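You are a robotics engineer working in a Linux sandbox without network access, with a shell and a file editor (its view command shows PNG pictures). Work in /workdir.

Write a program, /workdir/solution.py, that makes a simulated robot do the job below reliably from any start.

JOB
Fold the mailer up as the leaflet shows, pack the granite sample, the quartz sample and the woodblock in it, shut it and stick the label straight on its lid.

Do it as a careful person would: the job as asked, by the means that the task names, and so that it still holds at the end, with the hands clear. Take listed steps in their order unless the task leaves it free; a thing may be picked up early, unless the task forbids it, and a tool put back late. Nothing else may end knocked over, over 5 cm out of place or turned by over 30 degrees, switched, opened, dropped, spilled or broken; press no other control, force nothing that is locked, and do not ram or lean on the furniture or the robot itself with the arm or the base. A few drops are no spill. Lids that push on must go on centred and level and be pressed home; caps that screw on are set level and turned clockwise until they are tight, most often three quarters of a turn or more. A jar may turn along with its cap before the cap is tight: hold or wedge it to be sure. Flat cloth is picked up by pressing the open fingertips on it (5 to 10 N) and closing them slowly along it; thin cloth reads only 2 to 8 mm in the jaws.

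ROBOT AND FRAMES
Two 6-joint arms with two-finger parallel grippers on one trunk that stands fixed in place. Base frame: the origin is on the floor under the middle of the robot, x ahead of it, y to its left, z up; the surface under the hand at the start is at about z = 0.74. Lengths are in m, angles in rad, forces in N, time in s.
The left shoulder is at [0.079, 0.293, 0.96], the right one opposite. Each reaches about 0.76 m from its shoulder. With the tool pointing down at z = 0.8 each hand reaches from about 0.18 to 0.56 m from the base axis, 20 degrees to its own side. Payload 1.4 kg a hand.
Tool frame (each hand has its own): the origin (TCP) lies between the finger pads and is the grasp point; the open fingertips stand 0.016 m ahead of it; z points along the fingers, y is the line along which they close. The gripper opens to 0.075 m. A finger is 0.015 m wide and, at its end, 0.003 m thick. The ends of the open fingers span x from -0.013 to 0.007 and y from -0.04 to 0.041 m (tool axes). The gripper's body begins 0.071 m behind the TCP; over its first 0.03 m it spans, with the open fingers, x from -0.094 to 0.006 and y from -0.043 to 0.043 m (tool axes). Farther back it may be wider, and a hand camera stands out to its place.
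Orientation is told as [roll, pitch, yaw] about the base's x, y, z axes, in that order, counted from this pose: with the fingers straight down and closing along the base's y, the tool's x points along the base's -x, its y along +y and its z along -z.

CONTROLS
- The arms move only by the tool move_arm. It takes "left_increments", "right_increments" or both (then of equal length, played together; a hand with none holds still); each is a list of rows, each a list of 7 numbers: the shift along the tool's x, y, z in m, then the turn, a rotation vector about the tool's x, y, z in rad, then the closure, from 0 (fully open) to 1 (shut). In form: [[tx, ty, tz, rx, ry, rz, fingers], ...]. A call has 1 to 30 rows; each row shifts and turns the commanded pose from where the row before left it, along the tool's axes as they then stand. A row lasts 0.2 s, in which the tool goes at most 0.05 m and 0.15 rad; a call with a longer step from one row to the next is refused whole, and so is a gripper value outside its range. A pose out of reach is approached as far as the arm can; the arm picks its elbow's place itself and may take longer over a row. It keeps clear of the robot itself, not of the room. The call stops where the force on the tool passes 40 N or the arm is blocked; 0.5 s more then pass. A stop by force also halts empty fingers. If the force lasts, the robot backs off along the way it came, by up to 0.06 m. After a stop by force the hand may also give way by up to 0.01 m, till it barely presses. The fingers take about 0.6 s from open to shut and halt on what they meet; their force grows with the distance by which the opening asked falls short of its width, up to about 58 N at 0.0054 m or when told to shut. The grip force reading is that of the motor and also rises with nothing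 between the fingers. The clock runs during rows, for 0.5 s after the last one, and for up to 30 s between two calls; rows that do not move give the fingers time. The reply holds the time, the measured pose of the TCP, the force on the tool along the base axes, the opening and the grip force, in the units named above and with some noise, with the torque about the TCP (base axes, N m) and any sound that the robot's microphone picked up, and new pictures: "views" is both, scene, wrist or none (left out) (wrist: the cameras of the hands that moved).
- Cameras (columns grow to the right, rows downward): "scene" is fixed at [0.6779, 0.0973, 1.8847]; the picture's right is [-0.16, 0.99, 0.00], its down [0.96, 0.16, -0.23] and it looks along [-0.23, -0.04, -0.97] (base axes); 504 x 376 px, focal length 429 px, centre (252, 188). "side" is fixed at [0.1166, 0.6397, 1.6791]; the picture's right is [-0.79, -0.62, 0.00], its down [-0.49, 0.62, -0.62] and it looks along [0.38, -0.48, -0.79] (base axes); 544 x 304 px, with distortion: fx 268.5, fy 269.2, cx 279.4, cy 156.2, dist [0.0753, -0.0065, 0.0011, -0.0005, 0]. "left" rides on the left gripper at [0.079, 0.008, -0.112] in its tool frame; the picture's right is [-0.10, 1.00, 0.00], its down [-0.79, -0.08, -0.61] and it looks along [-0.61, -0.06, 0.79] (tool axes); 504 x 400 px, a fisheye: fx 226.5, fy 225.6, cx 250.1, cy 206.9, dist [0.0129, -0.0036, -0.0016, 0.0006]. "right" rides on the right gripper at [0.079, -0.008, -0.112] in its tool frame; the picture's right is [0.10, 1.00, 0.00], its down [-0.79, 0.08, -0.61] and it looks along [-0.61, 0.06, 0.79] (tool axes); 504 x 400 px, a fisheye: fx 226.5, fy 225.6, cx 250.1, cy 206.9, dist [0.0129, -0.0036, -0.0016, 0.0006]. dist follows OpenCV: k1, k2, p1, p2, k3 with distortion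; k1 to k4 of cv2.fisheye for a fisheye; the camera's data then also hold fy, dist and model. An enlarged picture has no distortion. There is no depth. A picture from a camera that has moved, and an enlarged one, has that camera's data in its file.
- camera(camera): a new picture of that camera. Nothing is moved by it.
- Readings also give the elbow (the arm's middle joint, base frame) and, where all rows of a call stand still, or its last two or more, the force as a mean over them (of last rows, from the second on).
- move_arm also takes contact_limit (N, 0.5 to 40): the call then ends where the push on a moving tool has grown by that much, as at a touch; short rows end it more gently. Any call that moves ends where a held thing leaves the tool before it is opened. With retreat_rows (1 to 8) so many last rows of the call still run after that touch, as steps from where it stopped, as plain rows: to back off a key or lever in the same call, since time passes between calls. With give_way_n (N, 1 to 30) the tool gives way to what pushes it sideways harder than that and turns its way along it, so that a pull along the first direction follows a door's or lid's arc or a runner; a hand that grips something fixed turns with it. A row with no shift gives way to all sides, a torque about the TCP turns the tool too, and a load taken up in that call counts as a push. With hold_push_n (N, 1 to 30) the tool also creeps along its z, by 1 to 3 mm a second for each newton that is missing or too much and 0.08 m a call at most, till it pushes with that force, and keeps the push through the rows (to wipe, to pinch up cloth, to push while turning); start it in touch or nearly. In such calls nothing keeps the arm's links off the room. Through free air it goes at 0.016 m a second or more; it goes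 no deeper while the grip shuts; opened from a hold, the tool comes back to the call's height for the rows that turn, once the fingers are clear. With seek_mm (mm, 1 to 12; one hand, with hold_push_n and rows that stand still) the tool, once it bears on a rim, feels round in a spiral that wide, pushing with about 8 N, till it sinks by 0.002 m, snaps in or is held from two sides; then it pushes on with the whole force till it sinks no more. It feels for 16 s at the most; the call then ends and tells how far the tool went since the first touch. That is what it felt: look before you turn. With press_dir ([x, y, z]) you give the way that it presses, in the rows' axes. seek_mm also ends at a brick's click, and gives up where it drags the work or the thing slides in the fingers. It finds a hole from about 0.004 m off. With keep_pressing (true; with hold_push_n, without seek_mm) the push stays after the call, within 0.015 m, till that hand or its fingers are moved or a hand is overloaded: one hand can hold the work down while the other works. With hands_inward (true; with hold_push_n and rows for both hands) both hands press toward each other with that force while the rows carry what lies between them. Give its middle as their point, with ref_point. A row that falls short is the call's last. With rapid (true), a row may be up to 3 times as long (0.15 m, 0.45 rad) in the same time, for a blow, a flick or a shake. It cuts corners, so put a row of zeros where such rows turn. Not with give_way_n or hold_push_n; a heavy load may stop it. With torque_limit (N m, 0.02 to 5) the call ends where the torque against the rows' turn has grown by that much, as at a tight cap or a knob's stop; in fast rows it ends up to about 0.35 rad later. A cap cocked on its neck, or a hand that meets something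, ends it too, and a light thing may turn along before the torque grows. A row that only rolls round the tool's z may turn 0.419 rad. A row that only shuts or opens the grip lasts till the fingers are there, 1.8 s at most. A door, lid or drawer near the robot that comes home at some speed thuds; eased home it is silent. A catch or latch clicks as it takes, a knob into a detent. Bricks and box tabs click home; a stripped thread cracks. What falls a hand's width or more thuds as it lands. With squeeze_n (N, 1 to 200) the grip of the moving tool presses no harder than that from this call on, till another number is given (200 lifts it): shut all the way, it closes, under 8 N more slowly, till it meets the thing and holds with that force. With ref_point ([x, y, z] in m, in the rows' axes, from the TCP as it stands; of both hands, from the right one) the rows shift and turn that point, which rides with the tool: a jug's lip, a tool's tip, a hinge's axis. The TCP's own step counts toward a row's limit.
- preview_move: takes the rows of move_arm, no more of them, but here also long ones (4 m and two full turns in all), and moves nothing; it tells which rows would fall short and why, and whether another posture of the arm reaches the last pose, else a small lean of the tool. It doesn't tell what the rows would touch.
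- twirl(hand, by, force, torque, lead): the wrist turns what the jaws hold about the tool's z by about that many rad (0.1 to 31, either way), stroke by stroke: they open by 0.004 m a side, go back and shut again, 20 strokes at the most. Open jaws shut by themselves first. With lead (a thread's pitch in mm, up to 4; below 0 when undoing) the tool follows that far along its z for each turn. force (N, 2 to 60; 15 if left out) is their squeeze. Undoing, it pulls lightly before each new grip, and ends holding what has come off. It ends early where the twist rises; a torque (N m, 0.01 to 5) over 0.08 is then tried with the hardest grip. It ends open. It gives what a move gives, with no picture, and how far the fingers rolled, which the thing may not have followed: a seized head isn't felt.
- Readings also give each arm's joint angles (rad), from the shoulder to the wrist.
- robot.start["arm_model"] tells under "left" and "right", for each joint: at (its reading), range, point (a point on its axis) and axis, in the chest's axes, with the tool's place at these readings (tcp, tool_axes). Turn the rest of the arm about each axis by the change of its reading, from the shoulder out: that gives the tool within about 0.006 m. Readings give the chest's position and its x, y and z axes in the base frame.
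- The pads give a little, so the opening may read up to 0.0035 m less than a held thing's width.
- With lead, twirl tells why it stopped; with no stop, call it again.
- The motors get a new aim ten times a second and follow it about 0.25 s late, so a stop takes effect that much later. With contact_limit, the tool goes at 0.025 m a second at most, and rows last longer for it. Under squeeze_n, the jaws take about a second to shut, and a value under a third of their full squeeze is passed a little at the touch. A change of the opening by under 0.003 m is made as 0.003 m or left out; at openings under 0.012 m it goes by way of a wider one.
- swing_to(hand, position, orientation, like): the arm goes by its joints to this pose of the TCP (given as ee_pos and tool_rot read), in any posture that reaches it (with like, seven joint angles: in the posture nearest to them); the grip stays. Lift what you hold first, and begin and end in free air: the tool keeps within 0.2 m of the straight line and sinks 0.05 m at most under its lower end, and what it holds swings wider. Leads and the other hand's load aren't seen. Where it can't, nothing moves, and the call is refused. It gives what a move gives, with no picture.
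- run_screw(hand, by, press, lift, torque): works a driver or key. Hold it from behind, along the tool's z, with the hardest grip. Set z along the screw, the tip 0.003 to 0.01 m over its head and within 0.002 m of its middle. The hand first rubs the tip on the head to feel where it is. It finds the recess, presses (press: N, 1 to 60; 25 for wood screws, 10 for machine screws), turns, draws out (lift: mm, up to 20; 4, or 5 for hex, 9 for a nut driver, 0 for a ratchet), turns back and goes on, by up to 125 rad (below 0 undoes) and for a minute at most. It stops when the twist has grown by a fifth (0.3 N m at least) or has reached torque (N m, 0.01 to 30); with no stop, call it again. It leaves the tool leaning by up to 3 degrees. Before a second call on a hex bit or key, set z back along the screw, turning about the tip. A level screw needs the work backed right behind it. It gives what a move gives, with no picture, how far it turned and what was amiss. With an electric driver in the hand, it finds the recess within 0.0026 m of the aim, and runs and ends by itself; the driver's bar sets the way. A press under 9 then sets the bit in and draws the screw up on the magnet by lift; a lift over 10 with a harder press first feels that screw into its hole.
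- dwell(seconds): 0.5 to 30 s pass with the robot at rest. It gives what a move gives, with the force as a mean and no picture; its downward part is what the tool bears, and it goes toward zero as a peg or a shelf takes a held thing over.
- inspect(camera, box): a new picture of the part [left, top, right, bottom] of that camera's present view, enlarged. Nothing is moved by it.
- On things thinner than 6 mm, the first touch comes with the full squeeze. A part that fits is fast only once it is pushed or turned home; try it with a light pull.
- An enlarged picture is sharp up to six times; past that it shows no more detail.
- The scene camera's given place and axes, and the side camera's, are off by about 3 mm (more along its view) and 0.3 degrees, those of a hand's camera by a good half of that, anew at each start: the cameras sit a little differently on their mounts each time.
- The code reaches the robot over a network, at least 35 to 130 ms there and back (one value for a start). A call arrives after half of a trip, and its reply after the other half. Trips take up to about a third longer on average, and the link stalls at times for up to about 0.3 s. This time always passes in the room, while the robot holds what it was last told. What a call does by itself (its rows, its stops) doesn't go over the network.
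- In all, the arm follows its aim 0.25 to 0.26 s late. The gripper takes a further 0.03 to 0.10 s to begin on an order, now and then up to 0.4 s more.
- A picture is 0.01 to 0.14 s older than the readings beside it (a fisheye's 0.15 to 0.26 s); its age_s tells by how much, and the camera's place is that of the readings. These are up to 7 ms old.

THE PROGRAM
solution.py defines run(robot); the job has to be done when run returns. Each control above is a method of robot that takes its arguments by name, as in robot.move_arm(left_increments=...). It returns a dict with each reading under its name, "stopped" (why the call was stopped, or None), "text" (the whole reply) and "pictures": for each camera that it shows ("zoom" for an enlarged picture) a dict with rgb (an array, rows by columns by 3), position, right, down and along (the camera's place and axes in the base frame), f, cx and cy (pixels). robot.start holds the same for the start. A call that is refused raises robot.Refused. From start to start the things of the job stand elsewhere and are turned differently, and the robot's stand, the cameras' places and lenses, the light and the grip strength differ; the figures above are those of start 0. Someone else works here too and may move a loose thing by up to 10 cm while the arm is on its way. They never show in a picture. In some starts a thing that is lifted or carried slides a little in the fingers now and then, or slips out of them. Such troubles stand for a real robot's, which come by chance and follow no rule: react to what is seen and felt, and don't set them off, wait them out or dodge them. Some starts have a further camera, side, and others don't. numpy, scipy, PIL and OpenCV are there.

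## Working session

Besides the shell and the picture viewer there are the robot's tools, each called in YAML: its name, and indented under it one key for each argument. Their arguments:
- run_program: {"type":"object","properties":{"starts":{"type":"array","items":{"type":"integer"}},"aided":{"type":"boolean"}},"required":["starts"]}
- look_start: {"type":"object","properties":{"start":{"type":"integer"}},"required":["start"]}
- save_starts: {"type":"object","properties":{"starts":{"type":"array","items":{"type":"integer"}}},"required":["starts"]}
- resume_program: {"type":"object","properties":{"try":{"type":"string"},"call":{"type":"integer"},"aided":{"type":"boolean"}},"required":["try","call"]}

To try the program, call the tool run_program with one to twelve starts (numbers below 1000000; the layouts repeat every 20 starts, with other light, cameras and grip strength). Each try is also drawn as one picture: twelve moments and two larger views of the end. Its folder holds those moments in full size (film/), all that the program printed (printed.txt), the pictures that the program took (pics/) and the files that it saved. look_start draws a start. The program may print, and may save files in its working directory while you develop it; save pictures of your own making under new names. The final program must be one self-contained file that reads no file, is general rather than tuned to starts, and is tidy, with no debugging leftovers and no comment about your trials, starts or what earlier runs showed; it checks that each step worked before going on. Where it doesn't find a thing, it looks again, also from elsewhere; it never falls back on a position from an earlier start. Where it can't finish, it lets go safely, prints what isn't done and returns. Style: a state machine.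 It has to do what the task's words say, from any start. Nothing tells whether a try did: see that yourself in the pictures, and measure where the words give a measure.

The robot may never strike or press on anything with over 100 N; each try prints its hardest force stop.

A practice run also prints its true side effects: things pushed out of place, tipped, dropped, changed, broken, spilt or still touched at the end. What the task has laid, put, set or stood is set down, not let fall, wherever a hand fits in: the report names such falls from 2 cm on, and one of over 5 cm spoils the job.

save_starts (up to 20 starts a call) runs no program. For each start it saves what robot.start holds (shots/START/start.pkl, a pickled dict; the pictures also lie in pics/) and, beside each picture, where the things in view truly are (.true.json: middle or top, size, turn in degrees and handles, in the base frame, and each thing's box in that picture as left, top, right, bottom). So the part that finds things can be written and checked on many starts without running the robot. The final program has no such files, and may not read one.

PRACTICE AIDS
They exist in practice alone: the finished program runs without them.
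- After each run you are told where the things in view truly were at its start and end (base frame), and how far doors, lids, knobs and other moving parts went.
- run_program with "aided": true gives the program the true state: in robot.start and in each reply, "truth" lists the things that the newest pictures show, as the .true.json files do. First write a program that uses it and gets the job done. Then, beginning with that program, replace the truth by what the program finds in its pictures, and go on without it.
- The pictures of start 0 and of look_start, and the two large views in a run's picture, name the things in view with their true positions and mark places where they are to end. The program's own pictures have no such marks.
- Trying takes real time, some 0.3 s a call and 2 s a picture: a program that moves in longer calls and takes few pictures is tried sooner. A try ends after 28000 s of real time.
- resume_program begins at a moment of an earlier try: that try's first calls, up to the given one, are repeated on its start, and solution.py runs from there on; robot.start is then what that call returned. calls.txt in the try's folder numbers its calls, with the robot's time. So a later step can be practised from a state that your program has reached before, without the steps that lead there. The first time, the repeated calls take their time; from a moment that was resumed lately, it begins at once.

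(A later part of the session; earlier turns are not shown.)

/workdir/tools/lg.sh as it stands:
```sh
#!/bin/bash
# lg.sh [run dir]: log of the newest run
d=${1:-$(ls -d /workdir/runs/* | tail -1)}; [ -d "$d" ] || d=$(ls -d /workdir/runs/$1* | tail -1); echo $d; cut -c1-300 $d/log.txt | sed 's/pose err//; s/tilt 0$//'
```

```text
truly, at the start (base frame, m): mailer middle [0.474, -0.094, 0.741], turned 31.0 degrees; granite sample middle [0.406, 0.335, 0.749], turned 153.0 degrees; mailer inside top [0.472, -0.091, 0.743], turned 31.0 degrees; quartz sample middle [0.504, 0.324, 0.749], turned -141.0 degrees; woodblock middle [0.451, -0.375, 0.749], turned 160.0 degrees; label middle [0.636, -0.391, 0.815], turned -65.0 degrees; mailer left wall top middle [0.329, -0.182, 0.741], turned to -0.0 degrees (shut 90.0, open 0.0); mailer left outer wall middle [0.358, -0.164, 0.741], turned to -0.0 degrees (shut 90.0, open 0.0); mailer left inner wall middle [0.299, -0.2, 0.741], turned to -0.0 degrees (shut 90.0, open 0.0); mailer left front ear middle [0.412, -0.236, 0.741], turned to -0.0 degrees (shut 90.0, open 0.0); mailer left back ear middle [0.32, -0.083, 0.741], turned to 0.0 degrees (shut 90.0, open 0.0); mailer front wall middle [0.521, -0.171, 0.741], turned to 0.0 degrees (shut 90.0, open 0.0); mailer left lid wing middle [0.282, 0.0, 0.741], turned to 0.0 degrees (shut 90.0, open 0.0); mailer back wall middle [0.427, -0.017, 0.741], turned to -0.0 degrees (shut 90.0, open 0.0); mailer tuck flap middle [0.337, 0.132, 0.741], turned to -0.0 degrees (shut 90.0, open 0.0); mailer lid middle [0.381, 0.059, 0.741], turned to -0.0 degrees (shut 90.0, open 0.0)
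truly, at the end (base frame, m): mailer middle [0.459, -0.074, 0.742], turned -37.0 degrees; granite sample middle [0.406, 0.335, 0.749], turned 153.0 degrees; mailer inside top [0.462, -0.071, 0.743], turned -37.0 degrees; quartz sample middle [0.504, 0.324, 0.749], turned -141.0 degrees; woodblock middle [0.451, -0.375, 0.749], turned 160.0 degrees; label middle [0.636, -0.391, 0.815], turned -65.0 degrees; mailer left front ear middle [0.306, -0.07, 0.75], turned to 19.7 degrees (shut 90.0, open 0.0); mailer left wall top middle [0.327, 0.026, 0.763], turned to 0.0 degrees (shut 90.0, open 0.0); mailer left outer wall middle [0.353, 0.006, 0.752], turned to 19.2 degrees (shut 90.0, open 0.0); mailer left inner wall middle [0.301, 0.045, 0.775], turned to -0.0 degrees (shut 90.0, open 0.0); mailer left back ear middle [0.412, 0.073, 0.742], turned to 0.2 degrees (shut 90.0, open 0.0); mailer back wall middle [0.514, -0.002, 0.742], turned to 0.0 degrees (shut 90.0, open 0.0); mailer front wall middle [0.405, -0.146, 0.742], turned to 0.1 degrees (shut 90.0, open 0.0); mailer left lid wing middle [0.476, 0.139, 0.742], turned to 0.1 degrees (shut 90.0, open 0.0); mailer lid middle [0.568, 0.069, 0.742], turned to -0.0 degrees (shut 90.0, open 0.0); mailer right back ear middle [0.614, -0.079, 0.742], turned to 0.2 degrees (shut 90.0, open 0.0)
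truly, parts that move: mailer left wall top turns from 90 (shut) to 0 (open) degrees: -0 at the start, -0 to 1.4 on the way, 0 at the end; mailer left outer wall turns from 90 (shut) to 0 (open) degrees: -0 at the start, -0 to 35.7 on the way, 19.2 at the end; mailer left inner wall turns from 90 (shut) to 0 (open) degrees: -0 at the start, -0 to -0 on the way, -0 at the end; mailer left front ear turns from 90 (shut) to 0 (open) degrees: -0 at the start, -0 to 26 on the way, 19.7 at the end; mailer left back ear turns from 90 (shut) to 0 (open) degrees: 0 at the start, -0.1 to 0.2 on the way, 0.2 at the end; mailer front wall turns from 90 (shut) to 0 (open) degrees: 0 at the start, 0 to 0.2 on the way, 0.1 at the end; mailer left lid wing turns from 90 (shut) to 0 (open) degrees: 0 at the start, -0.1 to 0.2 on the way, 0.1 at the end; mailer back wall turns from 90 (shut) to 0 (open) degrees: -0 at the start, -0.1 to 5.7 on the way, 0 at the end
FAILED in front_wall the front wall does not stand

start 5: the program ran to its end; ended at 131 s after 78 calls; force stops 0; side effects: none; picture: runs/048_start5/film.png
truly, at the start (base frame, m): mailer middle [0.36, 0.131, 0.741], turned -118.0 degrees; granite sample middle [0.37, 0.403, 0.749], turned 160.0 degrees; mailer inside top [0.364, 0.129, 0.743], turned -118.0 degrees; quartz sample middle [0.504, 0.367, 0.749], turned -61.0 degrees; woodblock middle [0.355, -0.211, 0.749], turned 49.0 degrees; label middle [0.621, -0.227, 0.815], turned -105.0 degrees; mailer right wall top middle [0.281, -0.019, 0.741], turned to 0.0 degrees (shut 90.0, open 0.0); mailer right inner wall middle [0.265, -0.05, 0.741], turned to 0.0 degrees (shut 90.0, open 0.0); mailer right outer wall middle [0.297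, 0.011, 0.741], turned to 0.0 degrees (shut 90.0, open 0.0); mailer right front ear middle [0.223, 0.061, 0.741], turned to -0.0 degrees (shut 90.0, open 0.0); mailer right back ear middle [0.381, -0.022, 0.741], turned to 0.0 degrees (shut 90.0, open 0.0); mailer left front ear middle [0.34, 0.284, 0.741], turned to -0.0 degrees (shut 90.0, open 0.0); mailer front wall middle [0.28, 0.173, 0.741], turned to -0.0 degrees (shut 90.0, open 0.0); mailer left outer wall middle [0.423, 0.251, 0.741], turned to 0.0 degrees (shut 90.0, open 0.0); mailer left wall top middle [0.439, 0.281, 0.741], turned to 0.0 degrees (shut 90.0, open 0.0); mailer right lid wing middle [0.466, -0.055, 0.741], turned to 0.0 degrees (shut 90.0, open 0.0)
truly, at the end (base frame, m): mailer middle [0.32, 0.08, 0.742], turned -103.0 degrees; granite sample middle [0.37, 0.403, 0.749], turned 160.0 degrees; mailer inside top [0.324, 0.079, 0.743], turned -103.0 degrees; quartz sample middle [0.556, 0.38, 0.749], turned -61.0 degrees; woodblock middle [0.314, -0.254, 0.749], turned 50.0 degrees; label middle [0.621, -0.227, 0.815], turned -105.0 degrees; mailer right front ear middle [0.206, -0.024, 0.742], turned to 0.0 degrees (shut 90.0, open 0.0); mailer front wall middle [0.232, 0.1, 0.742], turned to 0.1 degrees (shut 90.0, open 0.0); mailer right outer wall middle [0.291, -0.051, 0.742], turned to -0.0 degrees (shut 90.0, open 0.0); mailer back wall middle [0.409, 0.061, 0.742], turned to 0.0 degrees (shut 90.0, open 0.0); mailer right wall top middle [0.284, -0.085, 0.742], turned to 0.2 degrees (shut 90.0, open 0.0); mailer left outer wall middle [0.35, 0.212, 0.741], turned to 0.0 degrees (shut 90.0, open 0.0); mailer left back ear middle [0.435, 0.184, 0.742], turned to 0.1 degrees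 (shut 90.0, open 0.0); mailer right inner wall middle [0.276, -0.119, 0.742], turned to 0.0 degrees (shut 90.0, open 0.0); mailer left wall top middle [0.357, 0.246, 0.742], turned to 0.4 degrees (shut 90.0, open 0.0); mailer left front ear middle [0.261, 0.223, 0.742], turned to 0.1 degrees (shut 90.0, open 0.0)
truly, parts that move: mailer right wall top turns from 90 (shut) to 0 (open) degrees: 0 at the start, 0 to 0.4 on the way, 0.2 at the end; mailer right inner wall turns from 90 (shut) to 0 (open) degrees: 0 at the start, 0 to 0 on the way, 0 at the end; mailer right outer wall turns from 90 (shut) to 0 (open) degrees: 0 at the start, 0 to 0 on the way, -0 at the end; mailer right front ear turns from 90 (shut) to 0 (open) degrees: -0 at the start, -0 to -0 on the way, 0 at the end; mailer right back ear turns from 90 (shut) to 0 (open) degrees: 0 at the start, 0 to 0.1 on the way, 0.1 at the end; mailer left front ear turns from 90 (shut) to 0 (open) degrees: -0 at the start, -0 to 0.1 on the way, 0.1 at the end; mailer front wall turns from 90 (shut) to 0 (open) degrees: -0 at the start, -0 to 0.1 on the way, 0.1 at the end; mailer left outer wall turns from 90 (shut) to 0 (open) degrees: 0 at the start, 0 to 0 on the way, 0 at the end
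FAILED in front_wall a move was stopped on its way

start 6: the program ran to its end; ended at 197 s after 115 calls; force stops 0; side effects: none; picture: runs/048_start6/film.png
truly, at the start (base frame, m): mailer middle [0.49, -0.028, 0.741], turned 14.0 degrees; granite sample middle [0.292, 0.241, 0.749], turned 67.0 degrees; mailer inside top [0.489, -0.024, 0.743], turned 14.0 degrees; quartz sample middle [0.397, 0.41, 0.749], turned 116.0 degrees; woodblock middle [0.268, -0.184, 0.749], turned 28.0 degrees; label middle [0.44, -0.254, 0.815], turned -98.0 degrees; mailer left wall top middle [0.325, -0.07, 0.741], turned to 0.0 degrees (shut 90.0, open 0.0); mailer left inner wall middle [0.292, -0.078, 0.741], turned to 0.0 degrees (shut 90.0, open 0.0); mailer left outer wall middle [0.359, -0.061, 0.741], turned to -0.0 degrees (shut 90.0, open 0.0); mailer left lid wing middle [0.334, 0.118, 0.741], turned to 0.0 degrees (shut 90.0, open 0.0); mailer tuck flap middle [0.425, 0.228, 0.741], turned to -0.0 degrees (shut 90.0, open 0.0); mailer left front ear middle [0.389, -0.146, 0.741], turned to -0.0 degrees (shut 90.0, open 0.0); mailer lid middle [0.446, 0.146, 0.741], turned to -0.0 degrees (shut 90.0, open 0.0); mailer left back ear middle [0.346, 0.027, 0.741], turned to 0.0 degrees (shut 90.0, open 0.0); mailer back wall middle [0.468, 0.06, 0.741], turned to -0.0 degrees (shut 90.0, open 0.0); mailer front wall middle [0.512, -0.116, 0.741], turned to 0.0 degrees (shut 90.0, open 0.0)
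truly, at the end (base frame, m): mailer middle [0.34, -0.025, 0.742], turned -35.0 degrees; granite sample middle [0.291, 0.41, 0.749], turned 68.0 degrees; mailer inside top [0.342, -0.021, 0.743], turned -35.0 degrees; quartz sample middle [0.408, 0.427, 0.749], turned 116.0 degrees; woodblock middle [0.267, -0.274, 0.749], turned 27.0 degrees; label middle [0.44, -0.254, 0.815], turned -98.0 degrees; mailer left outer wall middle [0.229, 0.053, 0.742], turned to 0.0 degrees (shut 90.0, open 0.0); mailer left front ear middle [0.186, -0.026, 0.742], turned to 0.2 degrees (shut 90.0, open 0.0); mailer left wall top middle [0.201, 0.073, 0.742], turned to 0.0 degrees (shut 90.0, open 0.0); mailer left back ear middle [0.288, 0.121, 0.742], turned to 0.3 degrees (shut 90.0, open 0.0); mailer back wall middle [0.392, 0.05, 0.742], turned to -0.0 degrees (shut 90.0, open 0.0); mailer left inner wall middle [0.173, 0.092, 0.742], turned to 0.0 degrees (shut 90.0, open 0.0); mailer left lid wing middle [0.349, 0.189, 0.742], turned to 0.2 degrees (shut 90.0, open 0.0); mailer front wall middle [0.289, -0.099, 0.742], turned to 0.0 degrees (shut 90.0, open 0.0); mailer lid middle [0.443, 0.123, 0.741], turned to 0.0 degrees (shut 90.0, open 0.0); mailer tuck flap middle [0.492, 0.193, 0.742], turned to 0.1 degrees (shut 90.0, open 0.0)
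truly, parts that move: mailer left wall top turns from 90 (shut) to 0 (open) degrees: 0 at the start, 0 to 0 on the way, 0 at the end; mailer left inner wall turns from 90 (shut) to 0 (open) degrees: 0 at the start, 0 to 0 on the way, 0 at the end; mailer left outer wall turns from 90 (shut) to 0 (open) degrees: -0 at the start, -0 to -0 on the way, 0 at the end; mailer left lid wing turns from 90 (shut) to 0 (open) degrees: 0 at the start, 0 to 0.3 on the way, 0.2 at the end; mailer tuck flap turns from 90 (shut) to 0 (open) degrees: -0 at the start, -0 to 0.1 on the way, 0.1 at the end; mailer left front ear turns from 90 (shut) to 0 (open) degrees: -0 at the start, -0 to 0.2 on the way, 0.2 at the end; mailer lid turns from 90 (shut) to 0 (open) degrees: -0 at the start, -0 to -0 on the way, 0 at the end; mailer left back ear turns from 90 (shut) to 0 (open) degrees: 0 at the start, 0 to 0.3 on the way, 0.3 at the end
FAILED in front_wall a move was stopped on its way

start 8: the program ran to its end; ended at 117 s after 75 calls; force stops 0; side effects: sample box is still touched; picture: runs/048_start8/film.png
truly, at the start (base frame, m): mailer middle [0.34, 0.088, 0.741], turned -82.0 degrees; granite sample middle [0.36, 0.367, 0.749], turned 77.0 degrees; mailer inside top [0.344, 0.089, 0.743], turned -82.0 degrees; quartz sample middle [0.473, 0.328, 0.749], turned -34.0 degrees; woodblock middle [0.359, -0.371, 0.749], turned 57.0 degrees; label middle [0.478, -0.317, 0.815], turned -82.0 degrees; mailer left front ear middle [0.234, 0.201, 0.741], turned to -0.0 degrees (shut 90.0, open 0.0); mailer left outer wall middle [0.321, 0.222, 0.741], turned to -0.0 degrees (shut 90.0, open 0.0); mailer front wall middle [0.25, 0.076, 0.741],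 turned to -0.0 degrees (shut 90.0, open 0.0); mailer left wall top middle [0.316, 0.256, 0.741], turned to 0.0 degrees (shut 90.0, open 0.0); mailer right front ear middle [0.269, -0.049, 0.741], turned to -0.0 degrees (shut 90.0, open 0.0); mailer left inner wall middle [0.311, 0.29, 0.741], turned to 0.0 degrees (shut 90.0, open 0.0); mailer left back ear middle [0.41, 0.226, 0.741], turned to 0.0 degrees (shut 90.0, open 0.0); mailer back wall middle [0.43, 0.101, 0.741], turned to -0.0 degrees (shut 90.0, open 0.0); mailer right wall top middle [0.363, -0.08, 0.741], turned to 0.0 degrees (shut 90.0, open 0.0); mailer right outer wall middle [0.359, -0.046, 0.741], turned to -0.0 degrees (shut 90.0, open 0.0)
truly, at the end (base frame, m): mailer middle [0.344, 0.049, 0.741], turned -91.0 degrees; granite sample middle [0.36, 0.367, 0.749], turned 77.0 degrees; mailer inside top [0.348, 0.049, 0.743], turned -91.0 degrees; quartz sample middle [0.478, 0.352, 0.749], turned -34.0 degrees; woodblock middle [0.359, -0.371, 0.749], turned 57.0 degrees; label middle [0.478, -0.317, 0.815], turned -82.0 degrees; mailer front wall middle [0.254, 0.05, 0.742], turned to 0.0 degrees (shut 90.0, open 0.0); mailer back wall middle [0.435, 0.048, 0.741], turned to 0.0 degrees (shut 90.0, open 0.0); mailer right front ear middle [0.254, -0.076, 0.742], turned to 0.0 degrees (shut 90.0, open 0.0); mailer left outer wall middle [0.346, 0.184, 0.741], turned to 0.0 degrees (shut 90.0, open 0.0); mailer left back ear middle [0.435, 0.174, 0.742], turned to 0.0 degrees (shut 90.0, open 0.0); mailer right outer wall middle [0.343, -0.086, 0.742], turned to 0.1 degrees (shut 90.0, open 0.0); mailer lid middle [0.524, 0.047, 0.742], turned to -0.0 degrees (shut 90.0, open 0.0); mailer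 right back ear middle [0.432, -0.078, 0.742], turned to 0.1 degrees (shut 90.0, open 0.0); mailer left wall top middle [0.346, 0.219, 0.742], turned to 0.3 degrees (shut 90.0, open 0.0); mailer right wall top middle [0.343, -0.121, 0.742], turned to 0.4 degrees (shut 90.0, open 0.0)
truly, parts that move: mailer left front ear turns from 90 (shut) to 0 (open) degrees: -0 at the start, -0 to -0 on the way, 0 at the end; mailer left outer wall turns from 90 (shut) to 0 (open) degrees: -0 at the start, -0 to -0 on the way, 0 at the end; mailer front wall turns from 90 (shut) to 0 (open) degrees: -0 at the start, -0 to -0 on the way, 0 at the end; mailer left wall top turns from 90 (shut) to 0 (open) degrees: 0 at the start, 0 to 0.3 on the way, 0.3 at the end; mailer right front ear turns from 90 (shut) to 0 (open) degrees: -0 at the start, -0 to -0 on the way, 0 at the end; mailer left inner wall turns from 90 (shut) to 0 (open) degrees: 0 at the start, 0 to 0 on the way, -0 at the end; mailer left back ear turns from 90 (shut) to 0 (open) degrees: 0 at the start, 0 to 0.1 on the way, 0 at the end; mailer back wall turns from 90 (shut) to 0 (open) degrees: -0 at the start, -0 to -0 on the way, 0 at the end
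FAILED in front_wall a move was stopped on its way

start 9: the program ran to its end; ended at 76 s after 49 calls; force stops 0; side effects: sample box front is still touched; sample box left side is still touched; sample box left roll is still touched; picture: runs/048_start9/film.png
truly, at the start (base frame, m): mailer middle [0.451, 0.098, 0.741], turned -47.0 degrees; granite sample middle [0.338, 0.438, 0.749], turned -150.0 degrees; mailer inside top [0.454, 0.101, 0.743], turned -47.0 degrees; quartz sample middle [0.46, 0.427, 0.749], turned 153.0 degrees; woodblock middle [0.455, -0.282, 0.749], turned 39.0 degrees; label middle [0.532, -0.187, 0.815], turned -95.0 degrees; mailer left wall top middle [0.336, 0.223, 0.741], turned to 0.0 degrees (shut 90.0, open 0.0); mailer left outer wall middle [0.36, 0.197, 0.741], turned to -0.0 degrees (shut 90.0, open 0.0); mailer left inner wall middle [0.313, 0.248, 0.741], turned to 0.0 degrees (shut 90.0, open 0.0); mailer left front ear middle [0.3, 0.13, 0.741], turned to -0.0 degrees (shut 90.0, open 0.0); mailer left back ear middle [0.431, 0.251, 0.741], turned to 0.0 degrees (shut 90.0, open 0.0); mailer front wall middle [0.385, 0.037, 0.741], turned to 0.0 degrees (shut 90.0, open 0.0); mailer back wall middle [0.518, 0.159, 0.741], turned to -0.0 degrees (shut 90.0, open 0.0); mailer left lid wing middle [0.505, 0.305, 0.741], turned to 0.0 degrees (shut 90.0, open 0.0); mailer lid middle [0.583, 0.22, 0.741], turned to -0.0 degrees (shut 90.0, open 0.0); mailer right outer wall middle [0.543, -0.001, 0.741], turned to -0.0 degrees (shut 90.0, open 0.0)
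truly, at the end (base frame, m): mailer middle [0.398, 0.128, 0.742], turned -57.0 degrees; granite sample middle [0.338, 0.438, 0.749], turned -150.0 degrees; mailer inside top [0.401, 0.13, 0.743], turned -57.0 degrees; quartz sample middle [0.46, 0.427, 0.749], turned 153.0 degrees; woodblock middle [0.455, -0.282, 0.749], turned 39.0 degrees; label middle [0.532, -0.187, 0.815], turned -95.0 degrees; mailer left wall top middle [0.306, 0.27, 0.742], turned to 0.6 degrees (shut 90.0, open 0.0); mailer left outer wall middle [0.325, 0.241, 0.742], turned to -0.1 degrees (shut 90.0, open 0.0); mailer front wall middle [0.322, 0.079, 0.742], turned to -0.1 degrees (shut 90.0, open 0.0); mailer left inner wall middle [0.287, 0.299, 0.742], turned to -0.0 degrees (shut 90.0, open 0.0); mailer left back ear middle [0.404, 0.282, 0.742], turned to 0.0 degrees (shut 90.0, open 0.0); mailer right front ear middle [0.391, -0.027, 0.742], turned to 0.2 degrees (shut 90.0, open 0.0); mailer left front ear middle [0.254, 0.185, 0.742], turned to 0.1 degrees (shut 90.0, open 0.0); mailer right outer wall middle [0.471, 0.014, 0.742], turned to -0.0 degrees (shut 90.0, open 0.0); mailer left lid wing middle [0.487, 0.322, 0.742], turned to 0.1 degrees (shut 90.0, open 0.0); mailer back wall middle [0.474, 0.177, 0.742], turned to -0.1 degrees (shut 90.0, open 0.0)
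truly, parts that move: mailer left wall top turns from 90 (shut) to 0 (open) degrees: 0 at the start, 0 to 0.6 on the way, 0.6 at the end; mailer left outer wall turns from 90 (shut) to 0 (open) degrees: -0 at the start, -0.1 to -0 on the way, -0.1 at the end; mailer left inner wall turns from 90 (shut) to 0 (open) degrees: 0 at the start, 0 to 0 on the way, -0 at the end; mailer left front ear turns from 90 (shut) to 0 (open) degrees: -0 at the start, -0 to 0.1 on the way, 0.1 at the end; mailer left back ear turns from 90 (shut) to 0 (open) degrees: 0 at the start, 0 to 0 on the way, 0 at the end; mailer front wall turns from 90 (shut) to 0 (open) degrees: 0 at the start, -0.1 to 0 on the way, -0.1 at the end; mailer back wall turns from 90 (shut) to 0 (open) degrees: -0 at the start, -0.1 to -0 on the way, -0.1 at the end; mailer left lid wing turns from 90 (shut) to 0 (open) degrees: 0 at the start, 0 to 0.1 on the way, 0.1 at the end
FAILED in to_edge a move was stopped on its way

start 12: the program ran to its end; ended at 98 s after 59 calls; force stops 0; side effects: sample box right side is still touched; sample box left side is still touched; picture: runs/048_start12/film.png
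truly, at the start (base frame, m): mailer middle [0.426, 0.05, 0.741], turned -74.0 degrees; granite sample middle [0.358, 0.374, 0.749], turned 96.0 degrees; mailer inside top [0.43, 0.052, 0.743], turned -74.0 degrees; quartz sample middle [0.451, 0.307, 0.749], turned 0.0 degrees; woodblock middle [0.331, -0.282, 0.749], turned -76.0 degrees; label middle [0.525, -0.244, 0.815], turned -72.0 degrees; mailer left front ear middle [0.305, 0.147, 0.741], turned to -0.0 degrees (shut 90.0, open 0.0); mailer left outer wall middle [0.389, 0.18, 0.741], turned to -0.0 degrees (shut 90.0, open 0.0); mailer left wall top middle [0.379, 0.214, 0.741], turned to 0.0 degrees (shut 90.0, open 0.0); mailer left inner wall middle [0.37, 0.247, 0.741], turned to 0.0 degrees (shut 90.0, open 0.0); mailer front wall middle [0.339, 0.026, 0.741], turned to 0.0 degrees (shut 90.0, open 0.0); mailer right front ear middle [0.375, -0.095, 0.741], turned to -0.0 degrees (shut 90.0, open 0.0); mailer left back ear middle [0.477, 0.196, 0.741], turned to 0.0 degrees (shut 90.0, open 0.0); mailer back wall middle [0.513, 0.075, 0.741], turned to -0.0 degrees (shut 90.0, open 0.0); mailer right outer wall middle [0.463, -0.079, 0.741], turned to -0.0 degrees (shut 90.0, open 0.0); mailer right wall top middle [0.473, -0.113, 0.741], turned to 0.0 degrees (shut 90.0, open 0.0)
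truly, at the end (base frame, m): mailer middle [0.336, 0.048, 0.741], turned -83.0 degrees; granite sample middle [0.358, 0.374, 0.749], turned 96.0 degrees; mailer inside top [0.34, 0.049, 0.743], turned -83.0 degrees; quartz sample middle [0.5, 0.335, 0.749], turned 0.0 degrees; woodblock middle [0.331, -0.282, 0.749], turned -76.0 degrees; label middle [0.525, -0.244, 0.815], turned -72.0 degrees; mailer left outer wall middle [0.32, 0.182, 0.741], turned to -0.0 degrees (shut 90.0, open 0.0); mailer left wall top middle [0.315, 0.217, 0.742], turned to 0.4 degrees (shut 90.0, open 0.0); mailer right outer wall middle [0.353, -0.086, 0.741], turned to -0.0 degrees (shut 90.0, open 0.0); mailer right wall top middle [0.357, -0.121, 0.742], turned to 0.4 degrees (shut 90.0, open 0.0); mailer left inner wall middle [0.311, 0.251, 0.742], turned to -0.0 degrees (shut 90.0, open 0.0); mailer right front ear middle [0.264, -0.088, 0.742], turned to 0.0 degrees (shut 90.0, open 0.0); mailer right inner wall middle [0.362, -0.155, 0.742], turned to 0.0 degrees (shut 90.0, open 0.0); mailer left front ear middle [0.232, 0.162, 0.742], turned to 0.0 degrees (shut 90.0, open 0.0); mailer left back ear middle [0.409, 0.184, 0.742], turned to 0.1 degrees (shut 90.0, open 0.0); mailer right back ear middle [0.441, -0.066, 0.742], turned to 0.0 degrees (shut 90.0, open 0.0)
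truly, parts that move: mailer left front ear turns from 90 (shut) to 0 (open) degrees: -0 at the start, -0 to -0 on the way, 0 at the end; mailer left outer wall turns from 90 (shut) to 0 (open) degrees: -0 at the start, -0 to -0 on the way, -0 at the end; mailer left wall top turns from 90 (shut) to 0 (open) degrees: 0 at the start, 0 to 0.4 on the way, 0.4 at the end; mailer left inner wall turns from 90 (shut) to 0 (open) degrees: 0 at the start, 0 to 0 on the way, -0 at the end; mailer front wall turns from 90 (shut) to 0 (open) degrees: 0 at the start, 0 to 0 on the way, 0 at the end; mailer right front ear turns from 90 (shut) to 0 (open) degrees: -0 at the start, -0 to -0 on the way, 0 at the end; mailer left back ear turns from 90 (shut) to 0 (open) degrees: 0 at the start, 0 to 0.1 on the way, 0.1 at the end; mailer back wall turns from 90 (shut) to 0 (open) degrees: -0 at the start, -0 to -0 on the way, -0 at the end
FAILED in to_edge a move was stopped on its way

start 13: the program ran to its end; ended at 73 s after 48 calls; force stops 0; side effects: none; picture: runs/048_start13/film.png
truly, at the start (base frame, m): mailer middle [0.451, 0.333, 0.741], turned 157.0 degrees; granite sample middle [0.544, 0.53, 0.749], turned -96.0 degrees; mailer inside top [0.45, 0.33, 0.743], turned 157.0 degrees; quartz sample middle [0.65, 0.425, 0.749], turned 12.0 degrees; woodblock middle [0.44, -0.259, 0.749], turned -174.0 degrees; label middle [0.656, -0.085, 0.815], turned -107.0 degrees; mailer right back ear middle [0.301, 0.3, 0.741], turned to 0.0 degrees (shut 90.0, open 0.0); mailer right outer wall middle [0.327, 0.385, 0.741], turned to -0.0 degrees (shut 90.0, open 0.0); mailer right lid wing middle [0.275, 0.212, 0.741], turned to 0.0 degrees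 (shut 90.0, open 0.0); mailer right wall top middle [0.295, 0.399, 0.741], turned to -0.0 degrees (shut 90.0, open 0.0); mailer back wall middle [0.416, 0.25, 0.741], turned to -0.0 degrees (shut 90.0, open 0.0); mailer right inner wall middle [0.263, 0.412, 0.741], turned to -0.0 degrees (shut 90.0, open 0.0); mailer lid middle [0.382, 0.168, 0.741], turned to -0.0 degrees (shut 90.0, open 0.0); mailer right front ear middle [0.369, 0.464, 0.741], turned to -0.0 degrees (shut 90.0, open 0.0); mailer front wall middle [0.486, 0.417, 0.741], turned to 0.0 degrees (shut 90.0, open 0.0); mailer tuck flap middle [0.349, 0.089, 0.741], turned to -0.0 degrees (shut 90.0, open 0.0)
truly, at the end (base frame, m): mailer middle [0.451, 0.333, 0.741], turned 157.0 degrees; granite sample middle [0.544, 0.53, 0.749], turned -96.0 degrees; mailer inside top [0.45, 0.33, 0.743], turned 157.0 degrees; quartz sample middle [0.65, 0.425, 0.749], turned 12.0 degrees; woodblock middle [0.44, -0.259, 0.749], turned -174.0 degrees; label middle [0.656, -0.085, 0.815], turned -107.0 degrees; mailer right lid wing middle [0.275, 0.212, 0.741], turned to 0.0 degrees (shut 90.0, open 0.0); mailer right outer wall middle [0.327, 0.385, 0.741], turned to -0.0 degrees (shut 90.0, open 0.0); mailer right front ear middle [0.369, 0.464, 0.741], turned to -0.0 degrees (shut 90.0, open 0.0); mailer lid middle [0.382, 0.168, 0.741], turned to -0.0 degrees (shut 90.0, open 0.0); mailer right wall top middle [0.295, 0.399, 0.741], turned to -0.0 degrees (shut 90.0, open 0.0); mailer front wall middle [0.486, 0.417, 0.741], turned to 0.0 degrees (shut 90.0, open 0.0); mailer tuck flap middle [0.349, 0.089, 0.741], turned to -0.0 degrees (shut 90.0, open 0.0); mailer right back ear middle [0.301, 0.3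, 0.741], turned to 0.0 degrees (shut 90.0, open 0.0); mailer right inner wall middle [0.263, 0.412, 0.741], turned to -0.0 degrees (shut 90.0, open 0.0); mailer back wall middle [0.416, 0.25, 0.741], turned to -0.0 degrees (shut 90.0, open 0.0)
truly, parts that move: mailer right back ear turns from 90 (shut) to 0 (open) degrees: 0 at the start, 0 to 0 on the way, 0 at the end; mailer right outer wall turns from 90 (shut) to 0 (open) degrees: -0 at the start, -0 to -0 on the way, -0 at the end; mailer right lid wing turns from 90 (shut) to 0 (open) degrees: 0 at the start, 0 to 0 on the way, 0 at the end; mailer right wall top turns from 90 (shut) to 0 (open) degrees: -0 at the start, -0 to -0 on the way, -0 at the end; mailer back wall turns from 90 (shut) to 0 (open) degrees: -0 at the start, -0 to -0 on the way, -0 at the end; mailer right inner wall turns from 90 (shut) to 0 (open) degrees: -0 at the start, -0 to -0 on the way, -0 at the end; mailer lid turns from 90 (shut) to 0 (open) degrees: -0 at the start, -0 to -0 on the way, -0 at the end; mailer right front ear turns from 90 (shut) to 0 (open) degrees: -0 at the start, -0 to -0 on the way, -0 at the end
FAILED in to_edge a move was stopped on its way

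start 16: the program ran to its end; ended at 157 s after 97 calls; force stops 0; side effects: none; picture: runs/048_start16/film.png
truly, at the start (base frame, m): mailer middle [0.352, 0.002, 0.741], turned 29.0 degrees; granite sample middle [0.365, 0.371, 0.749], turned 68.0 degrees; mailer inside top [0.35, 0.006, 0.743], turned 29.0 degrees; quartz sample middle [0.526, 0.446, 0.749], turned -139.0 degrees; woodblock middle [0.308, -0.274, 0.749], turned -148.0 degrees; label middle [0.411, -0.256, 0.815], turned -63.0 degrees; mailer left front ear middle [0.284, -0.137, 0.741], turned to -0.0 degrees (shut 90.0, open 0.0); mailer front wall middle [0.395, -0.077, 0.741], turned to 0.0 degrees (shut 90.0, open 0.0); mailer left outer wall middle [0.234, -0.062, 0.741], turned to -0.0 degrees (shut 90.0, open 0.0); mailer left wall top middle [0.203, -0.079, 0.741], turned to -0.0 degrees (shut 90.0, open 0.0); mailer right lid wing middle [0.367, 0.216, 0.741], turned to 0.0 degrees (shut 90.0, open 0.0); mailer left inner wall middle [0.173, -0.096, 0.741], turned to -0.0 degrees (shut 90.0, open 0.0); mailer left back ear middle [0.199, 0.02, 0.741], turned to 0.0 degrees (shut 90.0, open 0.0); mailer lid middle [0.266, 0.16, 0.741], turned to -0.0 degrees (shut 90.0, open 0.0); mailer back wall middle [0.309, 0.082, 0.741], turned to -0.0 degrees (shut 90.0, open 0.0); mailer tuck flap middle [0.225, 0.235, 0.741], turned to -0.0 degrees (shut 90.0, open 0.0)
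truly, at the end (base frame, m): mailer middle [0.323, 0.023, 0.742], turned -37.0 degrees; granite sample middle [0.394, 0.48, 0.749], turned 69.0 degrees; mailer inside top [0.326, 0.027, 0.743], turned -37.0 degrees; quartz sample middle [0.526, 0.446, 0.749], turned -139.0 degrees; woodblock middle [0.308, -0.274, 0.749], turned -148.0 degrees; label middle [0.411, -0.256, 0.815], turned -63.0 degrees; mailer left front ear middle [0.169, 0.027, 0.742], turned to 0.4 degrees (shut 90.0, open 0.0); mailer front wall middle [0.269, -0.049, 0.742], turned to 0.0 degrees (shut 90.0, open 0.0); mailer back wall middle [0.377, 0.096, 0.742], turned to -0.0 degrees (shut 90.0, open 0.0); mailer left outer wall middle [0.215, 0.104, 0.742], turned to 0.0 degrees (shut 90.0, open 0.0); mailer left back ear middle [0.275, 0.17, 0.742], turned to 0.0 degrees (shut 90.0, open 0.0); mailer left wall top middle [0.187, 0.125, 0.742], turned to -0.0 degrees (shut 90.0, open 0.0); mailer lid middle [0.431, 0.167, 0.742], turned to 0.0 degrees (shut 90.0, open 0.0); mailer left lid wing middle [0.338, 0.237, 0.742], turned to -0.0 degrees (shut 90.0, open 0.0); mailer left inner wall middle [0.16, 0.145, 0.741], turned to -0.0 degrees (shut 90.0, open 0.0); mailer right back ear middle [0.478, 0.019, 0.742], turned to 0.2 degrees (shut 90.0, open 0.0)
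truly, parts that move: mailer left front ear turns from 90 (shut) to 0 (open) degrees: -0 at the start, -0 to 0.4 on the way, 0.4 at the end; mailer front wall turns from 90 (shut) to 0 (open) degrees: 0 at the start, 0 to 0.2 on the way, 0 at the end; mailer left outer wall turns from 90 (shut) to 0 (open) degrees: -0 at the start, -0 to 0.1 on the way, 0 at the end; mailer left wall top turns from 90 (shut) to 0 (open) degrees: -0 at the start, -0 to -0 on the way, -0 at the end; mailer right lid wing turns from 90 (shut) to 0 (open) degrees: 0 at the start, 0 to 0.2 on the way, 0.1 at the end; mailer left inner wall turns from 90 (shut) to 0 (open) degrees: -0 at the start, -0 to -0 on the way, -0 at the end; mailer left back ear turns from 90 (shut) to 0 (open) degrees: 0 at the start, 0 to 0.2 on the way, 0 at the end; mailer lid turns from 90 (shut) to 0 (open) degrees: -0 at the start, -0 to 0.1 on the way, 0 at the end
FAILED in front_wall a move was stopped on its way

start 18: the program ran to its end; ended at 91 s after 57 calls; force stops 0; side effects: none; picture: runs/048_start18/film.png
truly, at the start (base frame, m): mailer middle [0.455, 0.194, 0.741], turned -84.0 degrees; granite sample middle [0.389, 0.473, 0.749], turned 37.0 degrees; mailer inside top [0.459, 0.194, 0.743], turned -84.0 degrees; quartz sample middle [0.538, 0.426, 0.749], turned 91.0 degrees; woodblock middle [0.364, -0.202, 0.749], turned 129.0 degrees; label middle [0.689, -0.212, 0.815], turned -67.0 degrees; mailer right front ear middle [0.378, 0.06, 0.741], turned to -0.0 degrees (shut 90.0, open 0.0); mailer left front ear middle [0.354, 0.311, 0.741], turned to -0.0 degrees (shut 90.0, open 0.0); mailer front wall middle [0.365, 0.185, 0.741], turned to 0.0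 degrees (shut 90.0, open 0.0); mailer left outer wall middle [0.442, 0.328, 0.741], turned to -0.0 degrees (shut 90.0, open 0.0); mailer right inner wall middle [0.474, -0.009, 0.741], turned to 0.0 degrees (shut 90.0, open 0.0); mailer right wall top middle [0.471, 0.025, 0.741], turned to 0.0 degrees (shut 90.0, open 0.0); mailer left wall top middle [0.439, 0.363, 0.741], turned to 0.0 degrees (shut 90.0, open 0.0); mailer right outer wall middle [0.468, 0.06, 0.741], turned to -0.0 degrees (shut 90.0, open 0.0); mailer left inner wall middle [0.435, 0.397, 0.741], turned to 0.0 degrees (shut 90.0, open 0.0); mailer left back ear middle [0.532, 0.328, 0.741], turned to 0.0 degrees (shut 90.0, open 0.0)
truly, at the end (base frame, m): mailer middle [0.455, 0.194, 0.741], turned -84.0 degrees; granite sample middle [0.389, 0.473, 0.749], turned 37.0 degrees; mailer inside top [0.459, 0.194, 0.743], turned -84.0 degrees; quartz sample middle [0.592, 0.44, 0.749], turned 91.0 degrees; woodblock middle [0.406, -0.289, 0.749], turned 140.0 degrees; label middle [0.689, -0.212, 0.815], turned -67.0 degrees; mailer right inner wall middle [0.474, -0.009, 0.741], turned to 0.0 degrees (shut 90.0, open 0.0); mailer right wall top middle [0.471, 0.025, 0.741], turned to 0.0 degrees (shut 90.0, open 0.0); mailer right front ear middle [0.378, 0.06, 0.741], turned to -0.0 degrees (shut 90.0, open 0.0); mailer right outer wall middle [0.468, 0.06, 0.741], turned to -0.0 degrees (shut 90.0, open 0.0); mailer left front ear middle [0.354, 0.311, 0.741], turned to -0.0 degrees (shut 90.0, open 0.0); mailer left inner wall middle [0.435, 0.397, 0.741], turned to 0.0 degrees (shut 90.0, open 0.0); mailer left wall top middle [0.439, 0.363, 0.741], turned to 0.0 degrees (shut 90.0, open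 0.0); mailer left outer wall middle [0.442, 0.328, 0.741], turned to -0.0 degrees (shut 90.0, open 0.0); mailer right back ear middle [0.556, 0.077, 0.741], turned to 0.0 degrees (shut 90.0, open 0.0); label feeder middle [0.728, -0.195, 0.777], turned -67.0 degrees
truly, parts that move: mailer right front ear turns from 90 (shut) to 0 (open) degrees: -0 at the start, -0 to -0 on the way, -0 at the end; mailer left front ear turns from 90 (shut) to 0 (open) degrees: -0 at the start, -0 to -0 on the way, -0 at the end; mailer front wall turns from 90 (shut) to 0 (open) degrees: 0 at the start, 0 to 0 on the way, 0 at the end; mailer left outer wall turns from 90 (shut) to 0 (open) degrees: -0 at the start, -0 to -0 on the way, -0 at the end; mailer right inner wall turns from 90 (shut) to 0 (open) degrees: 0 at the start, 0 to 0 on the way, 0 at the end; mailer right wall top turns from 90 (shut) to 0 (open) degrees: 0 at the start, 0 to 0 on the way, 0 at the end; mailer left wall top turns from 90 (shut) to 0 (open) degrees: 0 at the start, 0 to 0 on the way, 0 at the end; mailer right outer wall turns from 90 (shut) to 0 (open) degrees: -0 at the start, -0 to -0 on the way, -0 at the end
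FAILED in clear the sample no longer lies where it was
```

```bash
cd /workdir; for s in 0 3 4 13; do tools/lg.sh runs/048_start$s | grep -v "^==.*\(survey\|calib\|plan\)" | cut -c1-220; done
```

```text
runs/048_start0
  stock #41 [('0.512,-0.247', '2,0,1'), ('0.416,0.338', '-1,1,-0'), ('0.299,0.351', '-3,-0,2')] 2,1,-0  [-0.3  0.3  0.5] 0.3 
== clear #42 t70
  drag 0.416,0.338 -> 0.438,0.359
slid l [-295 -106   20] d[ 3 -4 -3] F[-2  1 -4] w0.0/43
slid l [-299 -101   20] d[ 7 -9 -3] F[-2  2 -4] w0.0/43
slid l [-303  -96   20] d[  9 -12  -3] F[-2  2 -4] w0.0/43
  stock #53 [('0.437,0.358', '-0,2,-1'), ('0.512,-0.247', '2,0,1'), ('0.299,0.351', '-3,-0,2')] 2,1,-1  [-0.3  0.3  0.5] 0.3 
== clear #54 t92
== to_edge #55 t93
slid r [141  24   4] d[ 2  0 -2] F[-1  0 -3] w0.0/44 l [-111  -98    4] d[-1  5  0] F[ 1 -2 -4] w0.0/43
slid r [138  24   4] d[ 3 -1 -2] F[-1  1 -4] w0.0/44 l [-109 -105    4] d[0 5 0] F[ 0 -3 -3] w0.0/42
  look #61 right n=358   [-1.1  1.3 -0.3] 0.4 
  stroke (0.404 0.047 -116) -> (0.345 0.050 -90) miss [20.9  4.9] -9.6
slid r [143  23   4] d[ 2 -3 -2] F[ 1  1 -4] w0.0/44 l [-133  -23    4] d[ 2  4 -1] F[ 0 -3 -3] w0.0/42
slid r [141  27   4] d[ 4 -6 -3] F[ 0  2 -4] w0.0/44 l [-136  -29    4] d[ 5  6 -1] F[-1 -3 -4] w0.0/42
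  look #67 right n=326   [ 0.   1.6 -0.9] 0.8 
  stroke (0.365 0.055 -100) -> (0.345 0.050 -90) miss [9.1 0.8] -4.2
slid r [140  21   4] d[ 2 -2 -2] F[ 0  0 -5] w0.0/45 l [-140    1    4] d[ 1  4 -1] F[-1 -2 -2] w0.0/42
slid r [137  23   4] d[ 4 -4 -2] F[ 0  0 -5] w0.0/44 l [-141   -5    4] d[ 2  3 -2] F[ 0 -2 -2] w0.0/43
  look #73 right n=316   [-0.1  1.6 -0.9] 0.3 
  stroke (0.354 0.051 -94) -> (0.345 0.050 -90) miss [3.1 1.1] -1.7
== front_wall #74 t126
   TEXT #76 right hand out of reach, approached as far as the arm can: row 3 (row 3: the arm would meet the robot's body; short by 0.004 m and 0.017 rad)
TROUBLE a move was stopped on its way
failed #77 t130 r [  43 -110   24] d[0 0 0] F[0 0 1] w75.0/0 |  |  [-0.1  1.6 -0.9] 0.3 
runs/048_start3
  stock #41 [('0.435,-0.452', '2,-3,-1'), ('0.631,0.216', '4,-2,1'), ('0.542,0.383', '4,-1,5')] 2,-2,0  [0.6 3.1 0.5] -0.3 
== clear #42 t68
  drag 0.631,0.216 -> 0.616,0.242
slid l [-313   74   20] d[2 4 2] F[-1 -3 -5] w0.0/42
slid l [-316   69   20] d[2 5 1] F[-1 -3 -3] w0.0/43
  stock #52 [('0.615,0.237', '4,-2,-0'), ('0.435,-0.451', '2,-2,-0'), ('0.542,0.383', '4,-1,1')] 2,-2,0  [0.6 3.1 0.5] -0.3 
== clear #53 t91
== to_edge #54 t92
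slid r [ 61 -25   4] d[7 4 2] F[-2 -1 -6] w0.0/43 l [-132 -133    4] d[0 1 1] F[ 0 -4 -3] w0.0/43
slid r [ 51 -30   4] d[12  7  2] F[-3 -2 -5] w0.0/43 l [-132 -134    4] d[-1 -2  1] F[ 0 -2 -5] w0.0/42
  look #60 right n=29   [-20.  -23.8  -0.5] 9.0 
  stroke (0.457 -0.038 -106) -> (0.396 0.050 -90) miss [0. 0.] 0.0
== front_wall #61 t107
  look #64 right n=21   [-20.  -23.8  -0.5] 9.0 
hold l [-3 30  5] d[2 0 0] F[ -1  -1 -19] w0.0/43
caught #67 t120 r [ 39 -94  35] d[-4 31  9] F[1 0 0] w38.2/0 l [-3 30  5] d[0 2 0] F[  1  -1 -20] w0.0/43 |  |  [-20.  -26.8   0.5] 8.0 
folded #69 t123 r [ 40 -16  30] d[10  5 -9] F[ 0  1 -1] w26.2/0 l [-3 30  5] d[1 2 0] F[  0  -1 -20] w0.0/43 |  |  [-20.  -26.8   0.5] 8.0 
  look #73 right n=22 fron 0/0  [-20.  -26.8   0.5] 8.0 
TROUBLE the front wall does not stand
failed #75 t145 r [ 40 -77  95] d[-1  1  1] F[1 0 1] w45.6/0 |  |  [-20.  -26.8   0.5] 8.0 
runs/048_start4
  stock #41 [('0.453,-0.377', '2,-2,1'), ('0.406,0.336', '0,1,0'), ('0.505,0.325', '1,1,-1')] 1,-1,0  [ 0.4 -0.7  0.5] 0.2 
== clear #42 t67
== to_edge #43 t68
slid r [ -43 -136    4] d[-3  2  0] F[ 0 -2 -3] w0.0/41 l [ 27 154   4] d[-5  9 -1] F[ 2 -3 -6] w0.0/45
slid r [ -40 -139    4] d[-3 -1  0] F[ 2 -1 -3] w0.0/42 l [ 33 142   4] d[-6 13  0] F[ 1 -3 -6] w0.0/45
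  look #49 right n=298   [ 0.3 -2.1 -1.8] -0.2 
  stroke (0.475 -0.094 31) -> (0.521 -0.120 31) miss [-8.1  4.5] 0.6
slid r [-99  11   5] d[ 3 -1  1] F[-2  1 -3] w0.0/41 l [ 83 170   5] d[-9  5  0] F[ 2 -3 -4] w0.0/45
slid r [-103   12    5] d[5 2 1] F[-1  0 -4] w0.0/41 l [ 95 163   5] d[-11   4   0] F[ 4 -2 -5] w0.0/45
  look #55 right n=28   [-19.2  -2.7  -0.5] -15.1 
  stroke (0.513 -0.116 32) -> (0.498 -0.127 1) miss [0. 0.] 0.0
slid r [-130  -36    4] d[6 1 0] F[-2  1 -4] w0.0/41 l [ 16 203   4] d[-6 -2  0] F[ 5 -1 -8] w0.0/45
slid r [-138  -37    4] d[10  6  0] F[-2  0 -3] w0.0/41 l [ 24 206   4] d[-9 -7  0] F[ 4  2 -5] w0.0/45
slid r [-140  -43    4] d[11 11  0] F[-2 -1 -3] w0.0/41 l [ 26 211   4] d[ -9 -10   1] F[ 3  0 -5] w0.0/45
  look #62 right n=22   [-37.4 -13.   -0.5] -28.4 
  stroke (0.498 -0.127 1) -> (0.474 -0.121 -29) miss [0. 0.] 0.0
slid r [  -9 -107    4] d[2 3 1] F[-2  0 -4] w0.0/41 l [-134   94    4] d[-1 -3  0] F[ 2  1 -4] w0.0/45
  look #67 right n=21   [-41.2 -26.3  -0.5] -39.7 
  stroke (0.474 -0.121 -29) -> (0.457 -0.104 -60) miss [0. 0.] 0.0
slid r [107 -47   4] d[-1  3  2] F[ 0 -2 -5] w0.0/41 l [-134   94    4] d[ -3 -14   0] F[ 0  4 -6] w0.0/46
slid r [109 -51   4] d[-3  5  2] F[-1 -4 -3] w0.0/41 l [-131  113    4] d[ -1 -11   0] F[ 1  2 -4] w0.0/46
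slid r [111 -53   4] d[-5  5  2] F[ 0 -2 -5] w0.0/42 l [-134  103    4] d[3 2 1] F[ 0  1 -4] w0.0/45
slid r [113 -52   4] d[-7  4  1] F[ 0 -1 -5] w0.0/41 l [-138   89    4] d[ 8 14  2] F[-1 -1 -2] w0.0/45
  look #75 right n=8   [-45.  -26.9  -0.5] -54.0 
  stroke (0.457 -0.104 -60) -> (0.450 -0.080 -90) miss [0. 0.] 0.0
slid r [ 50 -37   4] d[1 2 1] F[-1 -2 -4] w0.0/42 l [-230  -37    4] d[ 5  3 -2] F[-4 -3 -4] w0.0/46
slid r [ 49 -40   4] d[0 3 1] F[-2 -1 -4] w0.0/42 l [-237  -41    4] d[ 4  0 -2] F[-3 -2 -3] w0.0/45
slid r [ 51 -40   4] d[-2  4  1] F[-1 -2 -5] w0.0/42 l [-233  -37    4] d[-3 -6 -3] F[ 0  0 -4] w0.0/46
slid r [ 53 -41   4] d[-4  4  1] F[-1 -2 -4] w0.0/42 l [-225  -30    4] d[ -9 -12  -3] F[ 1  0 -7] w0.0/46
  look #83 right n=22   [-86.  -55.9  -0.5] -50.0 
  stroke (0.450 -0.080 -90) -> (0.393 0.010 -90) miss [0. 0.] 0.0
== front_wall #84 t138
  look #87 right n=22   [-86.  -55.9  -0.5] -50.0 
hold l [-3 30  5] d[1 0 2] F[  0   0 -22] w0.0/45
caught #90 t151 r [ 39 -94  35] d[ 1 -4 -5] F[-1  6  1] w38.2/2 l [-3 30  5] d[1 0 3] F[  0   0 -23] w0.0/45 | back=6 lfe=19 lo=24 |  [-85.  -60.9  -5.5] -52.0 tilt 6
folded #92 t154 r [ 40 -16  30] d[  3 -82  -8] F[ -6  19 -22] w27.9/10 l [-3 30  5] d[1 3 2] F[  0   0 -21] w0.0/45 | lfe=26 lo=36 lt=1 |  [-85.  -63.9   0.5] -53.0 
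  look #96 right n=21 fron 0/0 lfe 0/20 lo 0/19  [-84.  -65.9  -0.5] -53.0 
TROUBLE the front wall does not stand
failed #98 t176 r [ 40 -77  95] d[-3 -1  3] F[1 0 1] w45.4/0 | lfe=20 lo=19 |  [-84.  -65.9  -0.5] -53.0 
runs/048_start13
  stock #41 [('0.441,-0.257', '1,2,-0'), ('0.546,0.534', '2,4,-1'), ('0.651,0.428', '1,3,-0')] 2,3,-0  [-0.4 -3.7  0.5] 0.3 
== clear #42 t65
== to_edge #43 t66
   TEXT #45 right hand out of reach, approached as far as the arm can: row 5 (row 5: the arm would meet the robot's body; short by 0.01 m and 0.0 rad)
TROUBLE a move was stopped on its way
failed #46 t73 r [ 68 188  57] d[0 0 0] F[ 0  1 -2] w0.0/44 |  |  [-0.4 -3.7  0.5] 0.3 
```

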